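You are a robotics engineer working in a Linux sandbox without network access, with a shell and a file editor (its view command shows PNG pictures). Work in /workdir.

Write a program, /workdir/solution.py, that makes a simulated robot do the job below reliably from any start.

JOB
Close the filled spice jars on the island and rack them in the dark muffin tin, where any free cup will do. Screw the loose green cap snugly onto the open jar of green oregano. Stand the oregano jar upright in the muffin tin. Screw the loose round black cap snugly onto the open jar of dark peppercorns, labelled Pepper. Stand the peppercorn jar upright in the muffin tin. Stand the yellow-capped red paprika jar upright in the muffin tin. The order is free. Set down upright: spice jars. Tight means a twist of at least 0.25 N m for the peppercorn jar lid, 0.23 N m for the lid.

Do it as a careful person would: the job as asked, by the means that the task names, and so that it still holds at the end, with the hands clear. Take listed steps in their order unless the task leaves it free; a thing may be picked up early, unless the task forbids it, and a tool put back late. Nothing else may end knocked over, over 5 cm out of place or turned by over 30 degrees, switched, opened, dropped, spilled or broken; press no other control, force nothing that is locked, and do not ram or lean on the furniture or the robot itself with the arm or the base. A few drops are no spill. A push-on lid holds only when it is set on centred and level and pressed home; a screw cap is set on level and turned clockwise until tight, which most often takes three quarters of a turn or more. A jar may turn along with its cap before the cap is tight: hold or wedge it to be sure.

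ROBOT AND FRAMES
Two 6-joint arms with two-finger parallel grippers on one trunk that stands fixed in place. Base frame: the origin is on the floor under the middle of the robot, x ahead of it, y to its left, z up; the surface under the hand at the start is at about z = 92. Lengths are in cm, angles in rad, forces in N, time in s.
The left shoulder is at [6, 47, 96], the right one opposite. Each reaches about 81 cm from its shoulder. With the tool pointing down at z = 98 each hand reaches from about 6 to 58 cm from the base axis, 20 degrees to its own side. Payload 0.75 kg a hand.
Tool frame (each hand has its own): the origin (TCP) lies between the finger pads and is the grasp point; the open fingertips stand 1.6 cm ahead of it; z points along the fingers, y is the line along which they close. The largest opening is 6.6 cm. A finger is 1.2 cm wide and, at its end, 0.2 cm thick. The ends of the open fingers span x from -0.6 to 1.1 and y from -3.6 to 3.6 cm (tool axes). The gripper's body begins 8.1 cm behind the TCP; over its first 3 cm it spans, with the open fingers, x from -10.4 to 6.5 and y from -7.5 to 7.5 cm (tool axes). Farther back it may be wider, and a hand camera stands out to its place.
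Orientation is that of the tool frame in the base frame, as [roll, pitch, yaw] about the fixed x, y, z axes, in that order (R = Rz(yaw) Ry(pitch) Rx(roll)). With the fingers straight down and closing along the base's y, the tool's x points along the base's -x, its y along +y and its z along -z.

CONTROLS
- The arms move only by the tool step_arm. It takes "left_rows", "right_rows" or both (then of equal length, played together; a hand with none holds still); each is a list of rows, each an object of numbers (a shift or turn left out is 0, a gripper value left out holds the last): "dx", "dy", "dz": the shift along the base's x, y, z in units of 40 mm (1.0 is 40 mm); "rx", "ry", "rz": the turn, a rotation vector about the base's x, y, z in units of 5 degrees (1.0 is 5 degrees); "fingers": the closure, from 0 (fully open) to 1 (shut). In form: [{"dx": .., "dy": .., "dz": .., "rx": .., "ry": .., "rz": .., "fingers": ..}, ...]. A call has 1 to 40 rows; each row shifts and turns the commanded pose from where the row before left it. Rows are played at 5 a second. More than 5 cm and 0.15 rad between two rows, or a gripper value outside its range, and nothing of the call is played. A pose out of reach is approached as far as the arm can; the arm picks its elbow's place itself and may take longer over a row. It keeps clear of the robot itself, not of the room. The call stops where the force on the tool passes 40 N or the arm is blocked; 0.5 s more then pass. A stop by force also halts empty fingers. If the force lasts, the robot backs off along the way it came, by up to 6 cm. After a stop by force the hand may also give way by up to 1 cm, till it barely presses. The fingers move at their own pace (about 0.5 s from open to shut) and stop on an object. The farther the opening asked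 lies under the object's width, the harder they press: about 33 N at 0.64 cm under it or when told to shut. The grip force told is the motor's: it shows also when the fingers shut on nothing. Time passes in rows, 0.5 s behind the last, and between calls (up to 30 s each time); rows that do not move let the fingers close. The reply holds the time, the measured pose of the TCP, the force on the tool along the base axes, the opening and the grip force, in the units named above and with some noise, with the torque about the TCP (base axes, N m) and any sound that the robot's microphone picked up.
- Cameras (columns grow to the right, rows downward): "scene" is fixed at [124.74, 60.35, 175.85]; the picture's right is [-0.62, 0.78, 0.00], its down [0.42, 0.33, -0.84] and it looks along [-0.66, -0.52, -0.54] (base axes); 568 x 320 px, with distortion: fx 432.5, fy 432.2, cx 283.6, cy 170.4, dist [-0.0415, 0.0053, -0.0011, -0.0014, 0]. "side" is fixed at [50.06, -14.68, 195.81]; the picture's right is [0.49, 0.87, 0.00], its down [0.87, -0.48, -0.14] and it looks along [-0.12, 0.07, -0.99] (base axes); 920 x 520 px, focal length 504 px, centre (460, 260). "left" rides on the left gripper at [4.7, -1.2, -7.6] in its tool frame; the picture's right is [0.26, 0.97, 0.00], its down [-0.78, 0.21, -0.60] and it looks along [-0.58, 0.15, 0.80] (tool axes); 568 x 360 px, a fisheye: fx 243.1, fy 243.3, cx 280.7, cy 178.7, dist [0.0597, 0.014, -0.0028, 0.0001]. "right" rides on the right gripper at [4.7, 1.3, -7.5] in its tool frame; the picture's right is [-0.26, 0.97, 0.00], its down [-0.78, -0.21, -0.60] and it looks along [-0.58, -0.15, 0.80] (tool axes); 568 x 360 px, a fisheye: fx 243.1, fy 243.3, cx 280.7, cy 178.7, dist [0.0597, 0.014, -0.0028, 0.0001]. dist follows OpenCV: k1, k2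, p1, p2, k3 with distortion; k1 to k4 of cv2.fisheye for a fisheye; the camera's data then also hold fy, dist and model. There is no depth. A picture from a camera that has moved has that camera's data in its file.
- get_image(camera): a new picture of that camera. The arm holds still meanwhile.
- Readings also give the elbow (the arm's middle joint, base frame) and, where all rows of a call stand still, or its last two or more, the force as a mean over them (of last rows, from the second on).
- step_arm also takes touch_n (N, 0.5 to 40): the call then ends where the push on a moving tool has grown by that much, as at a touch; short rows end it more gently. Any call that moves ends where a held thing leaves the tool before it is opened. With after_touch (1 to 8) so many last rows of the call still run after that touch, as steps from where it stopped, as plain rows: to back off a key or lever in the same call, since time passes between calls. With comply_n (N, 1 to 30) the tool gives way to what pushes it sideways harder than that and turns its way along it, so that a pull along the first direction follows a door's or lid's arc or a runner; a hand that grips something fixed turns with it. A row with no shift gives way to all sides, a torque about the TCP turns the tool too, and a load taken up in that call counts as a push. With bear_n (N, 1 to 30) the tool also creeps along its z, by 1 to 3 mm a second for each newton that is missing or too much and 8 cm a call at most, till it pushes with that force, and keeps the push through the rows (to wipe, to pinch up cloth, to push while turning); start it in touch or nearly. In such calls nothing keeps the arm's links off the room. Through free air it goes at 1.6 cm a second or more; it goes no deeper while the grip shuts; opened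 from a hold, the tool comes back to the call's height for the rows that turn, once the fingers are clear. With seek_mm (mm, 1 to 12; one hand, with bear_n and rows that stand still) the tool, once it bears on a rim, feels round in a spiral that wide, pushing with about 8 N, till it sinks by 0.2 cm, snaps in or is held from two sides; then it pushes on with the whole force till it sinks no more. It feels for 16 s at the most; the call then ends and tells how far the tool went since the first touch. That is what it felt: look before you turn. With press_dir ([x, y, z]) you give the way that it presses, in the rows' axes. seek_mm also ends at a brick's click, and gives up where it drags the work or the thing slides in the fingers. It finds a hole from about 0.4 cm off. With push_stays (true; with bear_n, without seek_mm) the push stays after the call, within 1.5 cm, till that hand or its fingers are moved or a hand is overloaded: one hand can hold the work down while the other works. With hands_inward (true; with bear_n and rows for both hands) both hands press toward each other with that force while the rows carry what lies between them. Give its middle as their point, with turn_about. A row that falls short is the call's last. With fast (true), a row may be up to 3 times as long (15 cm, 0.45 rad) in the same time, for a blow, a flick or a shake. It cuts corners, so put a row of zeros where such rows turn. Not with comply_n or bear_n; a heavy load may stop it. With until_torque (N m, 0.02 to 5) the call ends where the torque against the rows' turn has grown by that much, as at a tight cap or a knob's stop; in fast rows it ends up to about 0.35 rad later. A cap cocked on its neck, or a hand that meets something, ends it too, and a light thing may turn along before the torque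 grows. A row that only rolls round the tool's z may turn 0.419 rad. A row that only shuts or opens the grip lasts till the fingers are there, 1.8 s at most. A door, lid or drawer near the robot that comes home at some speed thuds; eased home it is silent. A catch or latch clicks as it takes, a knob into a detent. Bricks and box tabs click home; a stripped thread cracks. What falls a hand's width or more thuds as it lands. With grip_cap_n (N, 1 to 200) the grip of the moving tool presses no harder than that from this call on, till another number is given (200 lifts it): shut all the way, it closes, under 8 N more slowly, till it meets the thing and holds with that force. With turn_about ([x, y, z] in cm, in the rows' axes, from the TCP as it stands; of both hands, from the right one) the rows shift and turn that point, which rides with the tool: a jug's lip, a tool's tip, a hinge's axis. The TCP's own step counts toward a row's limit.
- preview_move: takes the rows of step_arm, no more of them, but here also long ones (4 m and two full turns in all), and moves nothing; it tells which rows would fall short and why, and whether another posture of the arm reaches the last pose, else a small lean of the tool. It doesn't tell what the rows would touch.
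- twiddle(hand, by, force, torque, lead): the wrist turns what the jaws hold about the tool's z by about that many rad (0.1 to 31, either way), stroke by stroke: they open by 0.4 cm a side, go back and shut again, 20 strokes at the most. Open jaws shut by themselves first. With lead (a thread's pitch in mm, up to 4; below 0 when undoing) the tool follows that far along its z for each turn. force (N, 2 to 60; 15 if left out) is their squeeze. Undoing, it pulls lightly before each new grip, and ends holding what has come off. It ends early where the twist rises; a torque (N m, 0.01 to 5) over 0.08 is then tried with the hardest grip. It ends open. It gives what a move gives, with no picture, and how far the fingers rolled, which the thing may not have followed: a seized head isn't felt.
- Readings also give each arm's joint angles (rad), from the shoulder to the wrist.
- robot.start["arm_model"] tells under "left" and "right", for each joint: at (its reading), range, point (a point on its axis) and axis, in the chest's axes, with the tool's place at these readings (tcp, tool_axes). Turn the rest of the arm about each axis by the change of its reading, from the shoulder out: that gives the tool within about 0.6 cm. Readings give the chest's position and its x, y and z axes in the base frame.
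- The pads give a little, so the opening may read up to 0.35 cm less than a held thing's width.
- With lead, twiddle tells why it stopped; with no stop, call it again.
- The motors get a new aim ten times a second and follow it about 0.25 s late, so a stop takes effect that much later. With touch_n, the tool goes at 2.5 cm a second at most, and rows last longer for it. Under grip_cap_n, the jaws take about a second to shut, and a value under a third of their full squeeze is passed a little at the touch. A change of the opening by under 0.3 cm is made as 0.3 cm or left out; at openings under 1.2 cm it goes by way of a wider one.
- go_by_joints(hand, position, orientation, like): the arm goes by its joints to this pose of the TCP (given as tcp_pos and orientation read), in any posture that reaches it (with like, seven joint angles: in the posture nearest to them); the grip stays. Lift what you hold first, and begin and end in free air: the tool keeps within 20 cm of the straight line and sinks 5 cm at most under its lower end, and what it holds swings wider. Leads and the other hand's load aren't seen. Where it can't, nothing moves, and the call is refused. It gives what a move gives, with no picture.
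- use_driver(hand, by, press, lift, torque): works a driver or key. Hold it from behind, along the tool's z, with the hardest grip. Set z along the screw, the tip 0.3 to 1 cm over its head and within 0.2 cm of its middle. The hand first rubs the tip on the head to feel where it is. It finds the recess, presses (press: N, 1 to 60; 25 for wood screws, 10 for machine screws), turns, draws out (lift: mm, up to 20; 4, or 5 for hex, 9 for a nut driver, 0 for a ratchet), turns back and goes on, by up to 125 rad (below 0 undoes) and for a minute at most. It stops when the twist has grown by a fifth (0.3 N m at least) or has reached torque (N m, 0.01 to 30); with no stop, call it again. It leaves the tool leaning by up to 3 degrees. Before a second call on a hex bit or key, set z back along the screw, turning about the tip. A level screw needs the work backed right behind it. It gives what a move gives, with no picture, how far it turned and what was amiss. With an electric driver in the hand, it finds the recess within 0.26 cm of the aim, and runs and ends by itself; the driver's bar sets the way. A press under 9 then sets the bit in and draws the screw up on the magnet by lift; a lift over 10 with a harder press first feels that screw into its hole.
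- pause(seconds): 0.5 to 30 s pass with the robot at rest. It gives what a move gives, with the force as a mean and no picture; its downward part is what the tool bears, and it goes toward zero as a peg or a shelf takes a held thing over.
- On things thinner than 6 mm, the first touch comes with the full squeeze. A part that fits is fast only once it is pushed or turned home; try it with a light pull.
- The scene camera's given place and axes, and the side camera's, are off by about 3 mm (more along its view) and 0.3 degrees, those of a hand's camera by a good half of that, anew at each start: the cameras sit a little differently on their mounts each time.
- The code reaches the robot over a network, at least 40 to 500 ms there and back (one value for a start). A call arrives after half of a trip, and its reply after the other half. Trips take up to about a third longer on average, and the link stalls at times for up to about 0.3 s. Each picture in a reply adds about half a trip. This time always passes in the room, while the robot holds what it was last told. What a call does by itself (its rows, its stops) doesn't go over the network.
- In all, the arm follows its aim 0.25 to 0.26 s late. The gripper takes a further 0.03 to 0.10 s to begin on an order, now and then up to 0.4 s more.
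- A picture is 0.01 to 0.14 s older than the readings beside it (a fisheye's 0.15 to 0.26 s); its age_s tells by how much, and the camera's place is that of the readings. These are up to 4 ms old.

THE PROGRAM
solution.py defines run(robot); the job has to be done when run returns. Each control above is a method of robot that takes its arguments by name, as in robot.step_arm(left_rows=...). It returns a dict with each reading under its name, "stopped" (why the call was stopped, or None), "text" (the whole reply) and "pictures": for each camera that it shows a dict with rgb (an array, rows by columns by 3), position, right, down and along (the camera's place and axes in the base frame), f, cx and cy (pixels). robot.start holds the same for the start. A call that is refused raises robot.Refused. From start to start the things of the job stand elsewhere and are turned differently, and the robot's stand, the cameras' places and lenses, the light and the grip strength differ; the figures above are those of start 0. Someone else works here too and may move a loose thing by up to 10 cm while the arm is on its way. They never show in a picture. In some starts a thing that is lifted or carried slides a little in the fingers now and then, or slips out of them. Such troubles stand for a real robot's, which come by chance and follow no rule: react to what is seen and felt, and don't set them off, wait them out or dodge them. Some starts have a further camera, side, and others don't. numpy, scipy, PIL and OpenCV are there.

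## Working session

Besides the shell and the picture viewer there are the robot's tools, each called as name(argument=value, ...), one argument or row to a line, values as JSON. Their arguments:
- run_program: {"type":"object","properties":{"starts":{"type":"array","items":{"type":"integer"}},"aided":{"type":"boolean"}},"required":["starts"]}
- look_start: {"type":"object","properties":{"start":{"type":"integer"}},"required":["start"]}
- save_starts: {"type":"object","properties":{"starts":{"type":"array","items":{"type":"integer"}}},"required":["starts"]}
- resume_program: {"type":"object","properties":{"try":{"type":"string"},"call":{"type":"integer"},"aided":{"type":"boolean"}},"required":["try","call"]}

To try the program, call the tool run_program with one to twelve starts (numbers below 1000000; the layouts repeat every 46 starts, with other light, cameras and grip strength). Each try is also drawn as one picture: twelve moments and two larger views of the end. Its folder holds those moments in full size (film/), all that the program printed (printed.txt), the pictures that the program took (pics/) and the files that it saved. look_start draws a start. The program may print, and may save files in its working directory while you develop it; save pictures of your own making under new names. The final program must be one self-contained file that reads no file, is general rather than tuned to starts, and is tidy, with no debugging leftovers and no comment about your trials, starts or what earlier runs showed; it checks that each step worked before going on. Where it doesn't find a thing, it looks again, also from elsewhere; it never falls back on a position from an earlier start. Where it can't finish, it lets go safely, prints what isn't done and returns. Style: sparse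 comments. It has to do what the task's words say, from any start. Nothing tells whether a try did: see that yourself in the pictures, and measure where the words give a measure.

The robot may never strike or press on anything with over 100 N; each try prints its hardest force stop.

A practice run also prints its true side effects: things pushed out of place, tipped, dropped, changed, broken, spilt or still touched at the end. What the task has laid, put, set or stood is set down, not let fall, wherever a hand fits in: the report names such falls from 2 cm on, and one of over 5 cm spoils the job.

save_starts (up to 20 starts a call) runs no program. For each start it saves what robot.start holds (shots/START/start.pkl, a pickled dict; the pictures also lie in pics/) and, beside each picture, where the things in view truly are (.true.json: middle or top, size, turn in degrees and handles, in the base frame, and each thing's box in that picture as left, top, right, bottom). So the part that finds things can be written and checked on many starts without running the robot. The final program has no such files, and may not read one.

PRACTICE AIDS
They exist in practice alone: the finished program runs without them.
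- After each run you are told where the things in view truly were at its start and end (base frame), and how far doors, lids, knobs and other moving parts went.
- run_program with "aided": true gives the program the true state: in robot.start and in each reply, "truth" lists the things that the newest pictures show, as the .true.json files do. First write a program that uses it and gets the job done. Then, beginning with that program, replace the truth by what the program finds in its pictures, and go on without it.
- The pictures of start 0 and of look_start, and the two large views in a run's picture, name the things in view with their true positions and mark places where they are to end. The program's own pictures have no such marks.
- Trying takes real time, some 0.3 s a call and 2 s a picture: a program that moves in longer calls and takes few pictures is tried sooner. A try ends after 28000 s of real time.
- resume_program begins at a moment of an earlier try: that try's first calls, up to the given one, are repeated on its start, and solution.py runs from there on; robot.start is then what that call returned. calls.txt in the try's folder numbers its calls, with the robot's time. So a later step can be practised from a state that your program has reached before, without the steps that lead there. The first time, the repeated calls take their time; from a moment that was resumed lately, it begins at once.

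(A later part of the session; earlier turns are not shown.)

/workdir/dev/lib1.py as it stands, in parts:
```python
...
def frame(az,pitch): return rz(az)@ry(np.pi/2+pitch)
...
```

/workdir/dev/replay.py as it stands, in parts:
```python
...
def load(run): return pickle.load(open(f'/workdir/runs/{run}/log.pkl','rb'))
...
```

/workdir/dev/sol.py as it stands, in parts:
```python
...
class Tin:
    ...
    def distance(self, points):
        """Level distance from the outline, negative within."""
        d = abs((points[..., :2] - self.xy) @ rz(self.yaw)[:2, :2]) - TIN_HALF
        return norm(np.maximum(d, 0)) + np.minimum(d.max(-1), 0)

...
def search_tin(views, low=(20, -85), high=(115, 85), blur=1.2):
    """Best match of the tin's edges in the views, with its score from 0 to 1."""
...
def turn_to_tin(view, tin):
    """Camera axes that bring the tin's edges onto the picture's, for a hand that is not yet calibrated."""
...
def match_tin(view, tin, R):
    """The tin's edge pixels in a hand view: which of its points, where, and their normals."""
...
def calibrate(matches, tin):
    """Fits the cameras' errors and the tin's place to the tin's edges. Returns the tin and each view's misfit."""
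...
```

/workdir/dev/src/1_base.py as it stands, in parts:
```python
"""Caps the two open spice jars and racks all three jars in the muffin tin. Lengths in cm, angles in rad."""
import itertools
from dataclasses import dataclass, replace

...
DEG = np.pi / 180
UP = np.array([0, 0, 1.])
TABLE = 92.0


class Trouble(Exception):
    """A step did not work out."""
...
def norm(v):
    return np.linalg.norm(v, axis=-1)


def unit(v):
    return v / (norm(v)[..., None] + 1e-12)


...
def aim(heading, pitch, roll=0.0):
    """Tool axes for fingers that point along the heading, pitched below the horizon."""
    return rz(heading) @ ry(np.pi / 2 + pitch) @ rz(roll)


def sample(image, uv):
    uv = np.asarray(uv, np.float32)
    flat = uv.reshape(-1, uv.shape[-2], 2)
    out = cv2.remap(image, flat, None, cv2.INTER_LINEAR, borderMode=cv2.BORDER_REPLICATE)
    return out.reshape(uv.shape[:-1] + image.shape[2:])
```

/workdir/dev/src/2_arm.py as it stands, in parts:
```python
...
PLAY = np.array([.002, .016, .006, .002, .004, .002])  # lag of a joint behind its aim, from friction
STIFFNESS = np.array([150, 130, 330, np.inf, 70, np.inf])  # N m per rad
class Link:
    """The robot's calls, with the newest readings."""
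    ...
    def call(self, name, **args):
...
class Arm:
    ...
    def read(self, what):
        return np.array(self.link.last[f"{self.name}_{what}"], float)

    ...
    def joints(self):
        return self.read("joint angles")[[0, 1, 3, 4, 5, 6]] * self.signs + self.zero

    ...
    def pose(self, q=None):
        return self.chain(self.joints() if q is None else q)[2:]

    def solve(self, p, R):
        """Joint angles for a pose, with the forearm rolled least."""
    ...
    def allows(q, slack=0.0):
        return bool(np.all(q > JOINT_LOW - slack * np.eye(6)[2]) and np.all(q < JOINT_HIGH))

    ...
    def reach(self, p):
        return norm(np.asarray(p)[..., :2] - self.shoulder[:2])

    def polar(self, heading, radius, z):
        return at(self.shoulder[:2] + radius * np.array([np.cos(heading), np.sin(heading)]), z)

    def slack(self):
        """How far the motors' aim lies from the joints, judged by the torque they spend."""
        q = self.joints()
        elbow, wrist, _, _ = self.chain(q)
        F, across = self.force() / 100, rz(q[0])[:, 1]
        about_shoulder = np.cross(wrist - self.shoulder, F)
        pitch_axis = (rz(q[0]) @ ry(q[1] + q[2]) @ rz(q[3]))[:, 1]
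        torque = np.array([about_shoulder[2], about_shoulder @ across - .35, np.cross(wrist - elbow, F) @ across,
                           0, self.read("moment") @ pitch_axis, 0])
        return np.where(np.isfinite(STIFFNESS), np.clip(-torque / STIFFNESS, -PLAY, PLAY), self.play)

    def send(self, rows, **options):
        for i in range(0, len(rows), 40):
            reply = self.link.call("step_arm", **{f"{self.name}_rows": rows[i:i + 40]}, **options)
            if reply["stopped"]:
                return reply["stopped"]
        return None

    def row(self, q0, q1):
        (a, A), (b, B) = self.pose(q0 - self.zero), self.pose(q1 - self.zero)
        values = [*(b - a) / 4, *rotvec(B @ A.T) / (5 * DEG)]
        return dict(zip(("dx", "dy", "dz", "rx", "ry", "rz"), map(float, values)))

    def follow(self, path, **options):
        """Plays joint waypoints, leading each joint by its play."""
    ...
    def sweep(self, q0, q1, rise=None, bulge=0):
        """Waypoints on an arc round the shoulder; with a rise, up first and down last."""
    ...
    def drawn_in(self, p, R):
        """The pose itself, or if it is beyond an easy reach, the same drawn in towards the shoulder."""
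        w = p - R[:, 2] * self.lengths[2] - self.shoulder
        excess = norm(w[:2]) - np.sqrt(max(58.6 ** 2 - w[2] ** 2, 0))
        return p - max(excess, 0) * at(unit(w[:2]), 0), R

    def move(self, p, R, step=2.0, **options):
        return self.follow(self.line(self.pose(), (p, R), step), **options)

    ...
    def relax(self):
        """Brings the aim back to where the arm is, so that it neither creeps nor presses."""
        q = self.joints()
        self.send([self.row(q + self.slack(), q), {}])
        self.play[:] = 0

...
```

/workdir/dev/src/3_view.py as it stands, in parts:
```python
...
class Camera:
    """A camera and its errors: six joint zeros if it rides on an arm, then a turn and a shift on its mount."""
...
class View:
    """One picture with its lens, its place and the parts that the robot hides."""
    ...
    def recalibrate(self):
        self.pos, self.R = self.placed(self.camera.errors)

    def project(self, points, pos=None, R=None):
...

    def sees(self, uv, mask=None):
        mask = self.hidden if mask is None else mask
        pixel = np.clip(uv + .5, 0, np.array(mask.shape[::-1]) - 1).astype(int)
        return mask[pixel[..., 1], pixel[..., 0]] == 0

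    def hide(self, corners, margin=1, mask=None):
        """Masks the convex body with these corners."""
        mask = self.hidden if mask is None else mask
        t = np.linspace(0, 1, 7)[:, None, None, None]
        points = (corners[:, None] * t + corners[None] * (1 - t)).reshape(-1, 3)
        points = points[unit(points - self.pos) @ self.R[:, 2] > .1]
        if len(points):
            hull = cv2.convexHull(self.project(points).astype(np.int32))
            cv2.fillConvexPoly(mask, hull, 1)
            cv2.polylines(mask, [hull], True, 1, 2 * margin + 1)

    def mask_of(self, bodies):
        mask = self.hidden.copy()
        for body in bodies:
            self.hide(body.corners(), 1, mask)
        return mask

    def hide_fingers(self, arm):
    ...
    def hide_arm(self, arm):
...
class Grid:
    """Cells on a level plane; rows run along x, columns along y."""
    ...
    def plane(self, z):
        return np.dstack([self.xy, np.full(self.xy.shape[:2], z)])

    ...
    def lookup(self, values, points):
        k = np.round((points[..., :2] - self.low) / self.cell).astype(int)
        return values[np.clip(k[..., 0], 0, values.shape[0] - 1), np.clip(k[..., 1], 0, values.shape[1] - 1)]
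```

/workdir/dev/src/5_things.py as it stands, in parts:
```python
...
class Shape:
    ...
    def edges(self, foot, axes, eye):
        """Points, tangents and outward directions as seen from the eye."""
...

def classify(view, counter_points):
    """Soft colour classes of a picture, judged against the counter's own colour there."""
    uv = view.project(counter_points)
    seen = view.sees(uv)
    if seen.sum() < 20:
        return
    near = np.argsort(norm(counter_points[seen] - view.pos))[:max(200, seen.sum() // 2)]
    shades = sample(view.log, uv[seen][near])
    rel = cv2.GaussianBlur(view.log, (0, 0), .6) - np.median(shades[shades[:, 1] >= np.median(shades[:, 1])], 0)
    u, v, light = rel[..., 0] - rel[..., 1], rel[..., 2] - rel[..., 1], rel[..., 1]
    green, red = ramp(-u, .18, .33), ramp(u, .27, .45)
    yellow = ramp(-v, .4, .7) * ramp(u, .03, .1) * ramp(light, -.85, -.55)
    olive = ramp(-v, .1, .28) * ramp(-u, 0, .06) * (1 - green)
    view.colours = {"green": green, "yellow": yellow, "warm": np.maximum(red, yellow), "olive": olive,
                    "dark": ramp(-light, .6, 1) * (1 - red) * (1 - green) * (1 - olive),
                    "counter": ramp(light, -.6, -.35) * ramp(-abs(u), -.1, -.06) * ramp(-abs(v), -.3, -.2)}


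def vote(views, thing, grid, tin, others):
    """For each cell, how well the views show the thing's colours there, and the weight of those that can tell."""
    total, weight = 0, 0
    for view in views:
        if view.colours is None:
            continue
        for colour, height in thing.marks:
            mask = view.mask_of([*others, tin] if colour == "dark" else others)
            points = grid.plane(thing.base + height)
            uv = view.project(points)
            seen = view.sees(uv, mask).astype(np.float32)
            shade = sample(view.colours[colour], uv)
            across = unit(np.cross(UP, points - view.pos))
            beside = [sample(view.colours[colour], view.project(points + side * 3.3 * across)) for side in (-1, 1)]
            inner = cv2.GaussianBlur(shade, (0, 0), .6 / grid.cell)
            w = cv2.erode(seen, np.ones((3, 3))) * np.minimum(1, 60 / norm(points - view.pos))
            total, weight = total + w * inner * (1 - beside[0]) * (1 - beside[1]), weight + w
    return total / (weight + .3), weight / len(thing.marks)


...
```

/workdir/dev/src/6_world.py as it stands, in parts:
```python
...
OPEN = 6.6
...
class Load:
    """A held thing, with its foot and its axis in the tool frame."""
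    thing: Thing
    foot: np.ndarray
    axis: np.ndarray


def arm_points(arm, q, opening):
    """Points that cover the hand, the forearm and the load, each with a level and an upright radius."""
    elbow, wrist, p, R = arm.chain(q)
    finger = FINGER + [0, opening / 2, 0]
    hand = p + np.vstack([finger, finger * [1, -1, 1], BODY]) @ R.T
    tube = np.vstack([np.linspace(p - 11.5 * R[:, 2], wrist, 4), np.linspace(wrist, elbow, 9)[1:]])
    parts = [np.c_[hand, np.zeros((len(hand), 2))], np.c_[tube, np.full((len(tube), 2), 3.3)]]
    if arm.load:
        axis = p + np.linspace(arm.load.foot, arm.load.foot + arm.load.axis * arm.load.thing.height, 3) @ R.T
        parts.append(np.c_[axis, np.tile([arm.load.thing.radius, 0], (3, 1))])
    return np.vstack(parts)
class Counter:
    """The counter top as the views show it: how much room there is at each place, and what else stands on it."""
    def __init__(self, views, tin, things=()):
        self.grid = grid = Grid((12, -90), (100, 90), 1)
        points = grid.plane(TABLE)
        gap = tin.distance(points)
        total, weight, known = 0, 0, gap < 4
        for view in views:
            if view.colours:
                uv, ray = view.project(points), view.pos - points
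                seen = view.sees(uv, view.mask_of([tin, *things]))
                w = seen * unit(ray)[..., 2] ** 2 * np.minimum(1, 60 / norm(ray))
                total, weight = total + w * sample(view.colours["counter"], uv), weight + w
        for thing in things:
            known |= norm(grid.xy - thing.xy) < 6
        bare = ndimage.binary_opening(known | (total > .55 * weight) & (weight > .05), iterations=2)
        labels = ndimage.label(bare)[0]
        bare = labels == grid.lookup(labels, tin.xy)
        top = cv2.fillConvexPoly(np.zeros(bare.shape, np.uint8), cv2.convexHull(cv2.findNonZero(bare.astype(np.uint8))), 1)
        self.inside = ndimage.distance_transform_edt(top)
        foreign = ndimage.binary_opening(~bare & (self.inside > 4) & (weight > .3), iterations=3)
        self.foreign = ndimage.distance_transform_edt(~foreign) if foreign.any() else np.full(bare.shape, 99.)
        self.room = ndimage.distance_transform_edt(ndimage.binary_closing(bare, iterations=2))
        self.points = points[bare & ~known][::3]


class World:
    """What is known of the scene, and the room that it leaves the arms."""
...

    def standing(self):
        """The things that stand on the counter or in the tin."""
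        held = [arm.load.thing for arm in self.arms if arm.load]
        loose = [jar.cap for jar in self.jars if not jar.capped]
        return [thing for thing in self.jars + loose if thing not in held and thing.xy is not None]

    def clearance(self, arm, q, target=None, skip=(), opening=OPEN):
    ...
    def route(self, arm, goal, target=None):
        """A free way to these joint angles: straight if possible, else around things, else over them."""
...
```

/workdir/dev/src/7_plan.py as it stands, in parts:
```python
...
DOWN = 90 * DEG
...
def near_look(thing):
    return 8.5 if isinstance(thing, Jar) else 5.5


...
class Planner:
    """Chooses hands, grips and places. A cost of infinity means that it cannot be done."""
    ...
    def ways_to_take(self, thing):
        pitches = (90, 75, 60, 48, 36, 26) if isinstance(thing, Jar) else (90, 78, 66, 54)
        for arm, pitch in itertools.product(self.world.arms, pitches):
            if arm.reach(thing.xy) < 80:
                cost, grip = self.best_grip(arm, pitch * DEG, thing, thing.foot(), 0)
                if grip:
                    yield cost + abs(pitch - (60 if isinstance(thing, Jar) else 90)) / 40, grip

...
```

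```bash
cd /workdir; cat dev/src/7_plan*; cat dev/logger.py; cat dev/x_survey.py
```

```text
# ---------------------------------------------------------------- planning

PAD = np.array([.25, 0, 0])  # where a held thing's axis crosses the pads, in the tool frame
DOWN = 90 * DEG
HOLDER_PITCH, HOLDER_HEIGHT = 10 * DEG, -4.3  # the steadying hand, its height taken from the closed jar's top
STROKE = 90 * DEG
LIFT = 3.0


@dataclass(frozen=True)
class Grip:
    arm: Arm
    pitch: float
    turn: float  # of the fingers' heading, from the arm's own

    def pose(self, point, back=0.0):
        """The tool's pose with its pads on the point, or that far back from it."""
        R = aim(self.arm.heading(point) + self.turn, self.pitch)
        p = point - R @ (PAD + back * UP)
        return self.arm.drawn_in(p, R) if back else (p, R)


@dataclass(frozen=True)
class Transfer:
    thing: Thing
    take: Grip
    give: Grip
    xy: np.ndarray
    cup: int
    cost: float


def near_look(thing):
    return 8.5 if isinstance(thing, Jar) else 5.5


def holder_point(jar):
    return at(jar.xy, jar.base + jar.closed_height + HOLDER_HEIGHT)


class Planner:
    """Chooses hands, grips and places. A cost of infinity means that it cannot be done."""

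    def __init__(self, world):
        self.world = world

    def pose_cost(self, arm, poses, target, skip, spare):
        cost = 0
        for pose in poses:
            q = arm.solve(*pose)
            if not arm.allows(q, -.03 * spare) or abs(q[3]) > min(1.05, 2 * abs(q[4]) + .05):
                return np.inf
            gap = self.world.clearance(arm, q, target, skip)
            if gap < .8 + .4 * spare:
                return np.inf
            cost = max(cost, 2 * max(0, 2.4 - gap) + 8 * max(0, .9 - q[2]) + 3 * max(0, q[2] - 2.5) + .7 * abs(q[3]))
        return cost

    def grip_cost(self, grip, thing, foot, spare=1, skip=()):
        """Cost of holding the thing at that place, of coming and going, and of lifting it from there."""
        point, near = foot + thing.grip_height * UP, near_look(thing)
        lift = 0 if thing in self.world.caps else LIFT + (TIN_TOP - TABLE - 1) * (foot[2] > TABLE)
        poses = [grip.pose(point), grip.pose(point + lift * UP), grip.pose(point, near / 2), grip.pose(point, near)]
        if norm(poses[2][0] - poses[0][0] + near / 2 * poses[0][1][:, 2]) > .7:
            return np.inf
        return self.pose_cost(grip.arm, poses, None, [thing, *skip], spare) + .4 * abs(grip.turn)

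    def best_grip(self, arm, pitch, thing, foot, spare=1, skip=()):
        best = np.inf, None
        widest = 140 if pitch > 70 * DEG else 40
        for turn in sorted(np.arange(-widest, widest + 1, 20) * DEG, key=abs):
            if best[0] > .4 * abs(turn):
                grip = Grip(arm, pitch, turn)
                best = min(best, (self.grip_cost(grip, thing, foot, spare, skip), grip), key=lambda pair: pair[0])
        return best

    def ways_to_take(self, thing):
        pitches = (90, 75, 60, 48, 36, 26) if isinstance(thing, Jar) else (90, 78, 66, 54)
        for arm, pitch in itertools.product(self.world.arms, pitches):
            if arm.reach(thing.xy) < 80:
                cost, grip = self.best_grip(arm, pitch * DEG, thing, thing.foot(), 0)
                if grip:
                    yield cost + abs(pitch - (60 if isinstance(thing, Jar) else 90)) / 40, grip

    def transfer(self, thing, places, takes=None):
        """The cheapest carry to one of the places, each given as (cost, xy, cup)."""
        takes, best = list(self.ways_to_take(thing)) if takes is None else takes, None
        options = sorted(((a + b + (norm(xy - thing.xy) / 15 if cup is None else 0), take, xy, cup)
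                          for (a, take), (b, xy, cup) in itertools.product(takes, places)), key=lambda option: option[0])
        for cost, take, xy, cup in options:
            if best and best.cost <= cost:
                break
            if take.arm.reach(xy) < 60 + 20 * np.cos(take.pitch):
                more, give = self.best_grip(take.arm, take.pitch, thing, at(xy, TABLE if cup is None else CUP_FLOOR))
                if give and (not best or cost + more < best.cost):
                    best = Transfer(thing, take, give, xy, cup, cost + more)
        return best

    def spots(self, thing, cell=3):
        """Bare places on the counter for this thing."""
        world = self.world
        xy = world.counter.grid.xy[::cell, ::cell].reshape(-1, 2)
        good = (world.counter.grid.lookup(world.counter.room, xy) >= 5.5) & (world.tin.distance(xy) > 5)
        good &= xy[:, 0] < world.tin.x
        for other in world.standing():
            if other is not thing:
                good &= norm(xy - other.xy) > 7.5
        return xy[good]

    def free_cups(self):
        """The empty cups as places; those that would block others from the arms cost more."""
        cups = self.world.tin.place(CUPS)[:, :2]
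        taken = [jar.xy for jar in self.world.jars if jar.racked]
        free = [k for k, xy in enumerate(cups) if all(norm(xy - other) > 4 for other in taken)]
        reach = np.min([arm.reach(cups) for arm in self.world.arms], 0)
        return [((len(taken) < 2) * max(0, 72 - reach[k]) / 8, cups[k], k) for k in free if reach[k] < 79]

    def to_tin(self, jar):
        """The next carry that brings the jar into the tin, or to where the other hand can do so."""
        cups = self.free_cups()
        best = self.transfer(jar, cups)
        if best and best.cost < 6:
            return best
        home, takes, relays = jar.xy, list(self.ways_to_take(jar)), []
        spots = self.spots(jar, 4)
        for arm in self.world.arms:
            ease = abs(arm.reach(spots) - 55) / 10 + norm(spots - home) / 12
            for xy in spots[np.argsort(ease)[:6]]:
                jar.xy = xy
                onward = self.transfer(jar, cups, [way for way in self.ways_to_take(jar) if way[1].arm is arm])
                jar.xy = home
                if onward:
                    relays.append((onward.cost + 3, xy, None))
        relay = self.transfer(jar, relays, takes)
        return min(filter(None, (best, relay)), key=lambda plan: plan.cost, default=None)

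    def twist_grip(self, arm, xy):
        """The screwing hand at mid-stroke, with its narrow side to the steadying hand."""
        return Grip(arm, DOWN, wrap(self.world.other(arm).heading(xy) - arm.heading(xy)))

    def station_cost(self, arm, jar, xy, spare):
        """Cost of closing the jar at xy with this arm from above and the other one from the side."""
        holder, middle = self.world.other(arm), self.twist_grip(arm, xy)
        if not (26 < arm.reach(xy) < 49.2 - spare and 40 < holder.reach(xy) < 78 - spare):
            return np.inf
        hold, top = holder_point(replace(jar, xy=xy)), at(xy, TABLE + jar.closed_height + .3)
        side = [Grip(holder, HOLDER_PITCH, 0).pose(hold, back) for back in (0, 4, 8)]
        above = [replace(middle, turn=middle.turn + k * STROKE / 2).pose(top) for k in (-1, 0, 1)]
        cost = self.pose_cost(holder, side, None, [jar, jar.cap], spare)
        return cost + self.pose_cost(arm, above, None, [jar], spare) if cost < np.inf else cost

    def to_station(self, jar):
        """Cost, screwing arm, and the carry that is needed first, if any."""
        best, takes = (np.inf, None, None), list(self.ways_to_take(jar))
        for arm in self.world.arms:
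            fetch = 0 if jar.capped or self.cap_grip(arm, jar.cap) else 3 + max(0, arm.reach(jar.cap.xy) - 55) / 5
            here = self.station_cost(arm, jar, jar.xy, 0) + fetch
            spots = self.spots(jar, 2)
            stations = [(self.station_cost(arm, jar, xy, 1), xy, None) for xy in spots]
            plan = self.transfer(jar, sorted((s for s in stations if s[0] < np.inf), key=lambda s: s[0])[:25], takes)
            options = [best, (here, arm, None)] + ([(plan.cost + 6 + fetch, arm, plan)] if plan else [])
            best = min(options, key=lambda option: option[0])
        return best

    def cap_grip(self, arm, cap):
        return self.best_grip(arm, DOWN, cap, cap.foot(), 0)[1]

    def within_reach(self, arm, thing, radius):
        """A carry that brings the thing to about that far from the arm's shoulder, or at least nearer."""
        places = [(abs(arm.reach(xy) - radius) / 3, xy, None) for xy in self.spots(thing) if norm(xy - thing.xy) > 4]
        return self.transfer(thing, places)

    def make_room(self, jar):
        """A carry that takes the nearest other thing away from a jar for which there is no plan."""
        others = [t for t in self.world.standing() if t is not jar and t.base == TABLE]
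        for other in sorted(others, key=lambda thing: norm(thing.xy - jar.xy)):
            places = [(max(0, 25 - norm(xy - jar.xy)) / 2, xy, None) for xy in self.spots(other) if norm(xy - other.xy) > 6]
            plan = self.transfer(other, places)
            if plan:
                return plan
        return None

    def next_step(self):
        """What to do now: ("carry", transfer), ("cap", arm, jar) or ("tighten", arm, jar)."""
        todo = [jar for jar in self.world.jars if not jar.racked and jar.xy is not None]
        for jar in todo:
            plan = jar.tight and self.to_tin(jar)
            if plan:
                return "carry", plan
        options = [(*self.to_station(jar), jar) for jar in todo if not jar.tight and (jar.capped or jar.cap.xy is not None)]
        for cost, arm, plan, jar in sorted(options, key=lambda option: option[0] - 4 * option[3].capped):
            if arm is None:
                continue
            if plan:
                return "carry", plan
            if jar.capped:
                return "tighten", arm, jar
            if self.cap_grip(arm, jar.cap):
                return "cap", arm, jar
            plan = self.within_reach(arm, jar.cap, 46)
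            if plan:
                return "carry", plan
        for jar in todo:
            plan = self.make_room(jar)
            if plan:
                return "carry", plan
        raise Trouble("no way was found to go on")




import pickle as _pk, traceback as _tb, time as _time
np.set_printoptions(precision=2, suppress=True, linewidth=170)
_run = run
class _Log:
    def __init__(s, robot):
        s._r = robot; s.start = robot.start; s.Refused = robot.Refused; s.log = [('start', {}, robot.start)]; s.truth = robot.start.get('truth')
    def __getattr__(s, name):
        def f(**k):
            r = getattr(s._r, name)(**k); s.log.append((name, k, r)); s.truth = r.get('truth') or s.truth
            for l in r['text'].split('\n'):
                if not l.startswith(('left_', 'right_', 'chest', 'clock', 'taken', 'head')) and 'joints allow' not in l and l.strip(): print('   #%d' % (len(s.log) - 1), name, l[:200])
            return r
        return f
def run(robot):
    global LOG
    LOG = r = _Log(robot)
    try: _run(r)
    except Exception: _tb.print_exc(); print(_tb.format_exc())
    finally:
        _pk.dump(r.log, open('log.pkl', 'wb')); print('calls', len(r.log), 'pictures', sum(n == 'get_image' for n, _, _ in r.log), 'cpu %.0f' % _time.process_time())
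class Job:
    def __init__(self, robot):
        self.link = Link(robot)
        self.arms = [Arm(self.link, name) for name in ("left", "right")]
        self.cameras = [name for name in robot.start["pictures"] if name not in ("left", "right")]
        self.lens = {arm: View(robot.start["pictures"][arm.name], arm) for arm in self.arms}

    def go(self, arm, heading, radius, z, pitch, roll=0):
        arm.swing(arm.solve(arm.polar(heading, radius, z), aim(heading, pitch * DEG, roll * DEG)))

    def park(self, arm):
        self.go(arm, arm.side * 25 * DEG, 25, 116, 90)

    def look(self, arm):
        self.link.call("pause", seconds=.5)
        view = View(self.link.call("get_image", camera=arm.name)["pictures"][arm.name], arm)
        return view

    def overview(self):
        views = [View(self.link.call("get_image", camera=name)["pictures"][name]) for name in self.cameras]
        for view, arm in itertools.product(views, self.arms):
            view.hide_arm(arm)
        return views

    def viewpoint(self, arm, points, pitch, roll):
        """Joint angles, well above the counter, from which the hand's camera sees these points best."""
        lens, best = self.lens[arm], (0, None)
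        room = cv2.distanceTransform(1 - lens.hidden, cv2.DIST_L2, 3)
        for turn, radius, z in itertools.product(np.arange(-30, 31, 10) * DEG, range(26, 70, 6), (113, 117, 122, 128)):
            heading = arm.heading(points.mean(0)) + turn
            q = arm.solve(arm.polar(heading, radius, z), aim(heading, pitch, roll))
            if arm.allows(q) and q[2] > .8 and arm_points(arm, q, OPEN)[:, 2].min() > TABLE + 18:
                pos, R = lens.placed(q, arm.mount)
                size = np.sqrt(pos[2] - points[:, 2]) / norm(points - pos) ** 1.5
                score = np.minimum(sample(room, lens.project(points, pos, R)), 25) @ size
                best = max(best, (score, q), key=lambda pair: pair[0])
        return best[1]

    def survey(self):
        for arm in self.arms:
            self.park(arm)
        fixed = self.overview()
        tin, score = search_tin(fixed)
        print(tin, score)
        views, matches = [], []
        for arm in self.arms:
            for pitch, roll in ((60, 0), (35, 0), (65, 80), (90, 0), (65, -80)):
                q = self.viewpoint(arm, tin.edges()[0], pitch * DEG, roll * DEG)
                arm.swing(q)
                view = self.look(arm)
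                views.append(view)
                match = match_tin(view, tin, turn_to_tin(view, tin))
                print(arm.pose()[0], match and match[0].sum(), end=' ')
                if match:
                    matches.append((view, match))
                    calibrate([arm], [m for m in matches if m[0].arm is arm], tin)
            self.park(arm)
        tin, _ = calibrate(self.arms, matches, tin)
        for view in views:
            view.recalibrate()
        matches = [(view, match_tin(view, tin, view.R)) for view in views]
        print([m and int(m[0].sum()) for v, m in matches])
        tin, error = calibrate(self.arms, [m for m in matches if m[1]], tin)
        print(tin.xy, tin.yaw / DEG, np.array(error))
        for arm in self.arms: print(arm.zero / DEG, arm.mount[:3] / DEG, arm.mount[3:])

def run(robot):
    Job(robot).survey()
```

```bash
cd /workdir; cat dev/replay.py; cat dev/t_det.py; cat dev/t_dry.py; cat dev/mont.py dev/mlog.py; ls runs/012_start0 runs/012_start0/film; cat runs/012_start0/printed.txt | head -30
```

```text
import sys; sys.path.insert(0,'/workdir/dev')
from sol import *; import pickle, glob, os, time
np.set_printoptions(precision=2,suppress=True,linewidth=170)
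def load(run): return pickle.load(open(f'/workdir/runs/{run}/log.pkl','rb'))
def truth_of(tr):
    o={}; jars=sorted([t for t in tr if t['name']=='spice jar'],key=lambda t:t['centre'][1])
    for t in tr:
        n=t['name']
        if n=='muffin tin': o['tin']=t
        elif n=='peppercorn jar': o['pep']=t
        elif n=='peppercorn jar lid': o['bla']=t
        elif n=='lid': o['gre' if t['centre'][2]<96 else 'yel']=t
    if len(jars)==2: o['pap'],o['ore']=jars
    return o
def views_of(L,cal=None,upto=None):
    class R_: start=L[0][2]
    link=Link(R_); arms={n:Arm(link,n) for n in ('left','right')}; out={}
    cams={n:Camera(n,arms.get(n)) for n in L[0][2]['pictures']}
    for n,e in (cal or {}).items():
        cams[n].errors=e
        if n in arms: arms[n].zero=e[:6]
    for i,(n,k,r) in enumerate(L[:upto]):
        if 'left_tcp_pos' in r: link.last=r
        if i==0: continue
        for c,p in r['pictures'].items():
            v=View(p,cams[c]); v.rgb=p['rgb']; v.name=c; v.state=link.last; v.truth=r.get('truth')
            for a in arms.values():
                if a is not v.camera.arm: v.hide_arm(a)
            out[i]=v
    return arms,cams,out
def calibrated(run,n=12):
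    L=load(run); f=f'/workdir/runs/{run}/cal.pkl'
    if not os.path.exists(f):
        arms,cams,V=views_of(L); H=list(V.values())[:n]; tin,_=search_tin([v for v in H if not v.camera.arm])
        M=[(v,match_tin(v,tin,turn_to_tin(v,tin) if v.camera.arm else v.R)) for v in H]; tin,e=calibrate([m for m in M if m[1]],tin)
        [v.recalibrate() for v in H]
        M=[(v,match_tin(v,tin,v.R)) for v in H]; tin,e=calibrate([m for m in M if m[1]],tin); print(run,np.array(e))
        pickle.dump(({n:c.errors for n,c in cams.items()},(tin.x,tin.y,tin.yaw)),open(f,'wb'))
    cal,t=pickle.load(open(f,'rb'))
    return (L,Tin(*t))+views_of(L,cal)
from replay import *
ims=[]
for run in sys.argv[1:]:
    L,tin,arms,cams,V=calibrated(run); T=truth_of(L[0][2]['truth']); views=[v for v in list(V.values())[:12] if v.name!='side']
    t0=time.time(); C=Counter(views,tin); jars,caps=make_things(); g=Grid((20,-80),(85,80),.6); found=[]; out=[]
    for th in jars[:2]+caps[:1]+jars[2:]+caps[1:]:
        sc,w=vote(views,th,g,tin,found); sc=sc*(C.grid.lookup(C.inside,g.xy)>1.5)*(tin.distance(g.xy)>1.5)
        for o in found: sc[norm(g.xy-o.xy)<3.5]=0
        th.xy,s=g.best(sc); found.append(th); sc[norm(g.xy-th.xy)<6]=0; x2,s2=g.best(sc); tr=np.array(T[th.name[:3]]['centre'][:2])
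        out.append('%s %.2f/%.2f e%.1f w%.1f %s'%(th.name[:3],s,s2,norm(th.xy-tr),g.lookup(w,th.xy),(x2-tin.xy).astype(int) if s2>.4 else ""))
    print(run[4:],tin.xy-T['tin']['centre'][:2],*out,'%.1fs'%(time.time()-t0),sep=' | ')
    im=np.dstack([C.bare*255,(C.inside>0)*160,(C.inside>0)*0]).astype(np.uint8); ims.append(cv2.resize(im[::-1,::-1],None,fx=2.5,fy=2.5,interpolation=0))
while len(ims)%3: ims.append(ims[0]*0)
cv2.imwrite('/tmp/m1.png',np.vstack([np.hstack(ims[i:i+3]) for i in range(0,len(ims),3)]))
from replay import *
from summ2 import things
class FakeCounter:
    def __init__(s,edge,ymax):
        s.grid=Grid((12,-90),(100,90),1); x,y=s.grid.xy[...,0],s.grid.xy[...,1]; s.room=s.inside=np.minimum(x-edge,ymax-y); s.foreign=x*0+99
rng=np.random.default_rng(1); jit=float(sys.argv[1]); S=[int(a) for a in sys.argv[2:]] or range(46)
for s in S:
    d=pickle.load(open(f'shots/{s}/start.pkl','rb')); o=things(s)
    if 'grn' not in o:
        if s+46>=54: continue
        o=things(s+46)
    class R_: start=d
    link=Link(R_); arms=[Arm(link,n) for n in ('left','right')]; W=World(arms); t=o['tin']; W.tin=Tin(*t['centre'][:2],t['yaw']*DEG)
    for th,k in zip(W.jars+W.caps,('pap','ore','pep','grn','blk')): th.xy=np.array(o[k]['centre'][:2],float)
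    edge=27 if o['grn']['centre'][0]<38 else 32; edge=min(edge,o['grn']['centre'][0]-5); W.counter=FakeCounter(edge,W.tin.y+38)
    if jit:
        th=rng.choice(W.standing())
        for _ in range(50):
            xy=th.xy+rng.uniform(4,jit)*circle(36)[rng.integers(36),:2]
            if xy[0]>edge+3 and W.tin.distance(xy)>3.5 and all(norm(xy-u.xy)>5.5 for u in W.standing() if u is not th): th.xy=xy; break
    P=Planner(W); out=[]; t0=time.time()
    for n in range(16):
        if all(j.racked for j in W.jars): break
        try: st=P.next_step()
        except Trouble: out.append('STUCK'); break
        if st[0]=='carry':
            p=st[1]; p.thing.xy=p.xy+rng.normal(0,.15,2); out.append('%s%s%d%s'%(p.thing.name[:3],p.take.arm.name[0].upper(),round(p.take.pitch/DEG),'>%d,%d'%tuple(p.xy) if p.cup is None else '#%.0f'%p.cost))
            if p.cup is not None: p.thing.racked=True; p.thing.base=CUP_FLOOR
        elif st[0]=='cap': st[2].wear_cap(st[2].closed_height); out.append('C'+st[1].name[0])
        else: st[2].tight=True; out.append('T'+st[1].name[0])
    else: out.append('LOOP')
    if not jit or len(out)>9 or out[-1] in('STUCK','LOOP'): print(s,*out,'%.0fs'%(time.time()-t0))
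import pickle, sys, cv2, numpy as np
cam=sys.argv[1]; out=sys.argv[2]; starts=[int(x) for x in sys.argv[3:]]
ims=[]
for s in starts:
    d=pickle.load(open(f'shots/{s}/start.pkl','rb'))
    if cam in d['pictures']:
        im=cv2.resize(d['pictures'][cam]['rgb'][:,:,::-1].copy(),(568,340))
        cv2.putText(im,str(s),(5,20),0,0.7,(0,255,255),2)
        ims.append(im)
while len(ims)%3: ims.append(np.zeros_like(ims[0]))
cv2.imwrite(out,np.vstack([np.hstack(ims[i:i+3]) for i in range(0,len(ims),3)]))
import pickle, sys, cv2, numpy as np
# mlog.py run cam out cols scale [indices]
L=pickle.load(open(f'runs/{sys.argv[1]}/log.pkl','rb')); cam=sys.argv[2]; cols=int(sys.argv[4]); sc=float(sys.argv[5])
idx=[int(x) for x in sys.argv[6:]]
ims=[]
for i,(n,k,r) in enumerate(L):
    if idx and i not in idx: continue
    for c,p in r['pictures'].items():
        if c in cam.split(','):
            im=cv2.resize(p['rgb'][:,:,::-1].copy(),(int(568*sc),int(360*sc)),interpolation=cv2.INTER_AREA if sc<1 else cv2.INTER_CUBIC)
            cv2.putText(im,str(i),(5,20),0,0.6,(0,255,255),2); ims.append(im)
while len(ims)%cols: ims.append(np.zeros_like(ims[0]))
cv2.imwrite(sys.argv[3],np.vstack([np.hstack(ims[i:i+cols]) for i in range(0,len(ims),cols)]))
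runs/012_start0:
cal.pkl
calls.txt
film
film.png
log.pkl
pics
printed.txt
solution.py

runs/012_start0/film:
00_0s.png
01_5s.png
02_10s.png
03_22s.png
04_31s.png
05_37s.png
06_43s.png
07_49s.png
08_57s.png
09_68s.png
10_74s.png
11_74s.png
Tin(x=np.float64(63.5), y=np.float64(3.5), yaw=np.float64(1.4311699866353502)) 0.7434032559394836
[ 44.25   5.68 111.94] 333 [ 35.87  14.8  113.83] 356 [ 50.56  24.01 116.52] 347 [ 41.2   20.45 113.19] 304 [ 40.19  10.3  116.58] 292 [ 41.09  -3.03 111.84] 300 [ 37.21  -7.91 113.42] 342 [ 21.91   0.5  116.85] 323 [ 39.05 -18.06 113.19] 312 [ 49.18 -21.06 116.4 ] 286 [334, 356, 348, 304, 292, 300, 342, 323, 313, 286]
[63.25  3.45] 82.86646459641581 [0.23 0.23 0.23 0.23 0.24 0.21 0.24 0.25 0.2  0.22]
[-0.44  0.12 -0.24  1.77  0.55  0.62] [-0.22 -0.12 -0.  ] [-0.08  0.03 -0.02]
[-0.43 -0.32  0.43  2.   -0.55  0.12] [ 0.1  -0.15 -0.  ] [ 0.01  0.03 -0.35]
calls 37 pictures 12 cpu 8
```

View /workdir/start0/pics/000_scene.png

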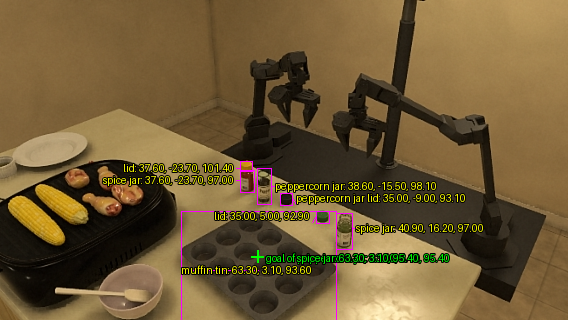

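View /workdir/start0/pics/000_side.png

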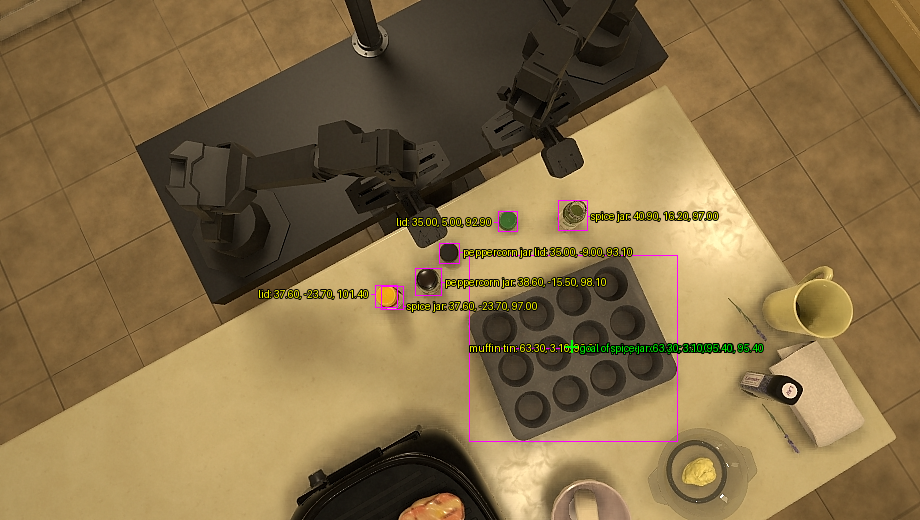

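```bash
cd /workdir; python - <<'EOF'
import re
p='dev/src/1_base.py'; s=open(p).read()
s=s.replace("import itertools\n","import copy\nimport itertools\n")
open(p,'w').write(s)

p='dev/src/3_view.py'; s=open(p).read()
s=s.replace('''    def sees(self, uv, mask=None):
        mask = self.hidden if mask is None else mask
        pixel = np.clip(uv + .5, 0, np.array(mask.shape[::-1]) - 1).astype(int)
        return mask[pixel[..., 1], pixel[..., 0]] == 0

    def hide(self, corners, margin=1, mask=None):
        """Masks the convex body with these corners."""
        mask = self.hidden if mask is None else mask
''','''    def sees(self, uv):
        pixel = np.clip(uv + .5, 0, np.array(self.hidden.shape[::-1]) - 1).astype(int)
        return self.hidden[pixel[..., 1], pixel[..., 0]] == 0

    def hide(self, corners, margin=1):
        """Masks the convex body with these corners."""
''')
s=s.replace('''            cv2.fillConvexPoly(mask, hull, 1)
            cv2.polylines(mask, [hull], True, 1, 2 * margin + 1)

    def mask_of(self, bodies):
        mask = self.hidden.copy()
        for body in bodies:
            self.hide(body.corners(), 1, mask)
        return mask
''','''            cv2.fillConvexPoly(self.hidden, hull, 1)
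            cv2.polylines(self.hidden, [hull], True, 1, 2 * margin + 1)

    def without(self, bodies):
        view = copy.copy(self)
        view.hidden = self.hidden.copy()
        for body in bodies:
            view.hide(body.corners())
        return view
''')
open(p,'w').write(s)

p='dev/src/5_things.py'; s=open(p).read()
s=s.replace('''            mask = view.mask_of([*others, tin] if colour == "dark" else others)
            points = grid.plane(thing.base + height)
            uv = view.project(points)
            seen = view.sees(uv, mask).astype(np.float32)
''','''            points = grid.plane(thing.base + height)
            uv = view.project(points)
            seen = view.without([*others, tin] if colour == "dark" else others).sees(uv).astype(np.float32)
''')
open(p,'w').write(s)

p='dev/src/6_world.py'; s=open(p).read()
s=s.replace("seen = view.sees(uv, view.mask_of([tin, *things]))","seen = view.without([tin, *things]).sees(uv)")
s=s.replace('''    foot: np.ndarray
    axis: np.ndarray
''','''    foot: np.ndarray
    axis: np.ndarray
    arm: Arm

    def placed(self):
        """Its foot and its axes in the base frame."""
        p, R = self.arm.pose()
        across = unit(np.cross(self.axis, [1, 0, 0]) if abs(self.axis[0]) < .9 else np.cross(self.axis, UP))
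        return p + R @ self.foot, R @ np.column_stack([np.cross(across, self.axis), across, self.axis])

    def corners(self):
        foot, axes = self.placed()
        return foot + (self.thing.corners() - self.thing.foot()) @ axes.T
''')
open(p,'w').write(s)

p='dev/src/2_arm.py'; s=open(p).read()
s=s.replace("def slack(self):","def slack(self, limit=1):").replace("np.clip(-torque / STIFFNESS, -PLAY, PLAY), self.play)","np.clip(-torque / STIFFNESS, -limit * PLAY, limit * PLAY), self.play)")
s=s.replace("self.send([self.row(q + self.slack(), q), {}])","self.send([self.row(q + self.slack(4), q), {}])")
open(p,'w').write(s)
EOF
cat > dev/src/8_eyes.py <<'EOF'
# ---------------------------------------------------------------- looking

SURVEY = ((60, 0), (35, 0), (65, 80), (90, 0), (65, -80))  # pitches and rolls of the hand, in degrees


class Moved(Trouble):
    """Something is no longer where the plan had it."""


class Eyes:
    def __init__(self, link, world):
        self.link, self.world = link, world
        arms, pictures = {arm.name: arm for arm in world.arms}, link.last["pictures"]
        self.cameras = {name: Camera(name, arms.get(name)) for name in pictures}
        self.lens = {arm: View(pictures[arm.name], self.cameras[arm.name]) for arm in world.arms}

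    def picture(self, name):
        view = View(self.link.call("get_image", camera=name)["pictures"][name], self.cameras[name])
        for arm in self.world.arms:
            if arm is not view.camera.arm:
                view.hide_arm(arm)
        if self.world.counter:
            classify(view.without(self.world.loads()), self.world.counter.points, view)
        return view

    def look(self, arm):
        self.link.call("pause", seconds=.5)
        return self.picture(arm.name)

    def overview(self):
        return [self.picture(name) for name, camera in self.cameras.items() if not camera.arm]

    def look_from_above(self, arm, points, pitch, roll=0):
        """A picture from well above the counter, from where the hand's camera sees these points best."""
        lens, best = self.lens[arm], (-1, None)
        room = cv2.distanceTransform(1 - lens.hidden, cv2.DIST_L2, 3)
        for turn, radius, z in itertools.product(np.arange(-30, 31, 10) * DEG, range(26, 64, 6), (113, 117, 122, 128)):
            heading = arm.heading(points.mean(0)) + turn
            q = arm.solve(arm.polar(heading, radius, z), aim(heading, pitch * DEG, roll * DEG))
            if arm.allows(q) and q[2] > .8 and arm_points(arm, q, OPEN)[:, 2].min() > TABLE + 18:
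                pos, R = lens.placed(lens.camera.errors, q)
                size = np.sqrt(pos[2] - points[:, 2]) / norm(points - pos) ** 1.5
                score = np.minimum(sample(room, lens.project(points, pos, R)), 25) @ size
                best = max(best, (score, q), key=lambda pair: pair[0])
        arm.follow(arm.sweep(arm.joints(), best[1]))
        return self.look(arm)

    def first_tin(self, fixed):
        tin, score = search_tin(fixed)
        for arm in self.world.arms:
            if score < .55:
                view = self.look_from_above(arm, Tin(62, 0, 90 * DEG).edges()[0], 50)
                tin, score = max((tin, score), search_tin([view], blur=1.6), key=lambda pair: pair[1])
                arm.park()
        return tin

    def survey(self):
        """Finds the tin, calibrates all cameras and both arms on it, and maps the counter."""
        world, matches = self.world, []
        for arm in world.arms:
            arm.park()
        views = self.overview()
        tin = self.first_tin(views)
        for arm in world.arms:
            own = []
            for pitch, roll in SURVEY:
                views.append(self.look_from_above(arm, tin.edges()[0], pitch, roll))
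                match = match_tin(views[-1], tin, turn_to_tin(views[-1], tin))
                if match:
                    own.append((views[-1], match))
                    calibrate(own, tin)
            arm.park()
            if len(own) < 3:
                raise Trouble("the muffin tin was not found")
            matches += own
        for _ in range(2):
            tin = calibrate(matches, tin)[0]
            for view in views:
                view.recalibrate()
            matches = [(view, match) for view in views if (match := match_tin(view, tin, view.R))]
        world.tin = tin
        points = Grid(tin.xy - 30, tin.xy + 30, 1).plane(TABLE).reshape(-1, 3)
        for view in views:
            classify(view.without([tin]), points[abs(tin.distance(points) - 6) < 4], view)
        world.counter = Counter(views, tin)
        self.find(views + self.scan())
        world.counter = Counter(views, tin, world.standing())

    def scan(self):
        """Pictures of the strip of counter between the robot and the tin."""
        views, tin = [], self.world.tin
        for arm in self.world.arms:
            for middle, pitch in ((20, 80), (-5, 65)):
                points = Grid((tin.x - 33, -16), (tin.x - 14, 17), 3).plane(TABLE + 3).reshape(-1, 3)
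                views.append(self.look_from_above(arm, points + [0, arm.side * middle, 0], pitch))
            arm.park()
        return views

    def find(self, views):
        """Places all loose things where the views show their colours."""
        world, grid = self.world, Grid((20, -80), (85, 80), .6)
        allowed = (world.counter.grid.lookup(world.counter.inside, grid.xy) > 1.5) & (world.tin.distance(grid.xy) > 1.5)
        paprika, oregano, pepper = world.jars
        things = [t for t in (paprika, oregano, oregano.cap, pepper, pepper.cap) if t in world.loose()]
        for thing in things:
            thing.xy = None
        for thing in things:
            score = vote(views, thing, grid, world.tin, world.standing())[0] * allowed
            for other in world.standing():
                score[norm(grid.xy - other.xy) < 3.5] = 0
            xy, best = grid.best(score)
            if best > .35:
                thing.xy = xy.copy()


EOF
python - <<'EOF'
p='/workdir/dev/src/5_things.py'; s=open(p).read()
s=s.replace('''def classify(view, counter_points):
    """Soft colour classes of a picture, judged against the counter's own colour there."""
    uv = view.project(counter_points)
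    seen = view.sees(uv)
    if seen.sum() < 20:
        return
''','''def classify(view, counter_points, covering):
    """Soft colour classes of a picture, judged against the counter's own colour there."""
    uv = view.project(counter_points)
    seen = view.without(covering).sees(uv)
    if seen.sum() < 20:
        return
''')
open(p,'w').write(s)
p='/workdir/dev/src/8_eyes.py'; s=open(p).read()
s=s.replace("classify(view.without(self.world.loads()), self.world.counter.points, view)","classify(view, self.world.counter.points, self.world.standing() + self.world.loads())")
s=s.replace("classify(view.without([tin]), points[abs(tin.distance(points) - 6) < 4], view)","classify(view, points[abs(tin.distance(points) - 6) < 4], [tin])")
open(p,'w').write(s)
p='/workdir/dev/src/6_world.py'; s=open(p).read()
s=s.replace('''    def standing(self):
        """The things that stand on the counter or in the tin."""
        held = [arm.load.thing for arm in self.arms if arm.load]
        loose = [jar.cap for jar in self.jars if not jar.capped]
        return [thing for thing in self.jars + loose if thing not in held and thing.xy is not None]
''','''    def loads(self):
        return [arm.load for arm in self.arms if arm.load]

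    def loose(self):
        """The things that belong on the counter for now."""
        held = [load.thing for load in self.loads()]
        things = [jar for jar in self.jars if not jar.racked] + [jar.cap for jar in self.jars if not jar.capped]
        return [thing for thing in things if thing not in held]

    def standing(self):
        return [thing for thing in self.loose() if thing.xy is not None] + [jar for jar in self.jars if jar.racked]
''')
open(p,'w').write(s)
p='/workdir/dev/src/2_arm.py'; s=open(p).read()
s=s.replace('''    def move(self, p, R, step''','''    def rest(self):
        heading = self.side * 25 * DEG
        return self.polar(heading, 25, TABLE + 24), aim(heading, DOWN)

    def park(self):
        self.follow(self.sweep(self.joints(), self.solve(*self.rest())))

    def move(self, p, R, step''')
open(p,'w').write(s)
p='/workdir/dev/src/7_plan.py'; s=open(p).read()
s=s.replace("DOWN = 90 * DEG\n","")
open(p,'w').write(s)
p='/workdir/dev/src/1_base.py'; s=open(p).read()
s=s.replace("TABLE = 92.0\n","DOWN = 90 * DEG\nTABLE = 92.0\n")
open(p,'w').write(s)
EOF
cat > dev/x_look.py <<'EOF'
def tstr():
    return ' '.join('%s(%.1f,%.1f,%.1f)' % (t['name'][-7:], *t['centre']) for t in LOG.truth if 'lid' in t['name'] or 'jar' in t['name'] or 'tin' in t['name'])
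def run(robot):
    import pickle
    link = Link(robot); arms = [Arm(link, n) for n in ('left', 'right')]; W = World(arms); E = Eyes(link, W); P = Planner(W)
    E.survey()
    print([(t.name[:3], t.xy) for t in W.standing()])
    pickle.dump(({n: c.errors for n, c in E.cameras.items()}, (W.tin.x, W.tin.y, W.tin.yaw)), open('cal.pkl', 'wb'))
    notes = []
    def go(arm, pose, t): 
        s = arm.follow(W.route(arm, arm.solve(*pose), t))
        if s: raise Trouble(s)
    for th in W.standing():
        ways = sorted(P.ways_to_take(th), key=lambda w: w[0])
        if not ways: print('no way', th.name); continue
        g = ways[0][1]; pt = th.foot() + th.grip_height * UP; arm = g.arm
        try:
            for back in (16, near_look(th) + 1):
                go(arm, g.pose(pt, back), th); E.look(arm); notes.append((len(LOG.log) - 1, th.name, th.xy))
            if isinstance(th, Jar) and not th.capped:
                for a in sorted(arms, key=lambda a: a.reach(th.xy))[:1]:
                    if a is not arm: go(arm, arm.rest(), None); arm = a
                    R = aim(a.heading(th.xy), DOWN)
                    go(a, a.drawn_in(th.foot() + (th.height + 6.5) * UP - 3 * R[:, 0], R), th); E.look(a); notes.append((len(LOG.log) - 1, th.name, th.xy))
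            go(arm, arm.rest(), None)
        except Trouble as e: print('trouble', th.name, e)
    pickle.dump(notes, open('notes.pkl', 'wb'))
EOF
dev/build.sh dev/x_look.py && echo ok
```

```text
ok
```

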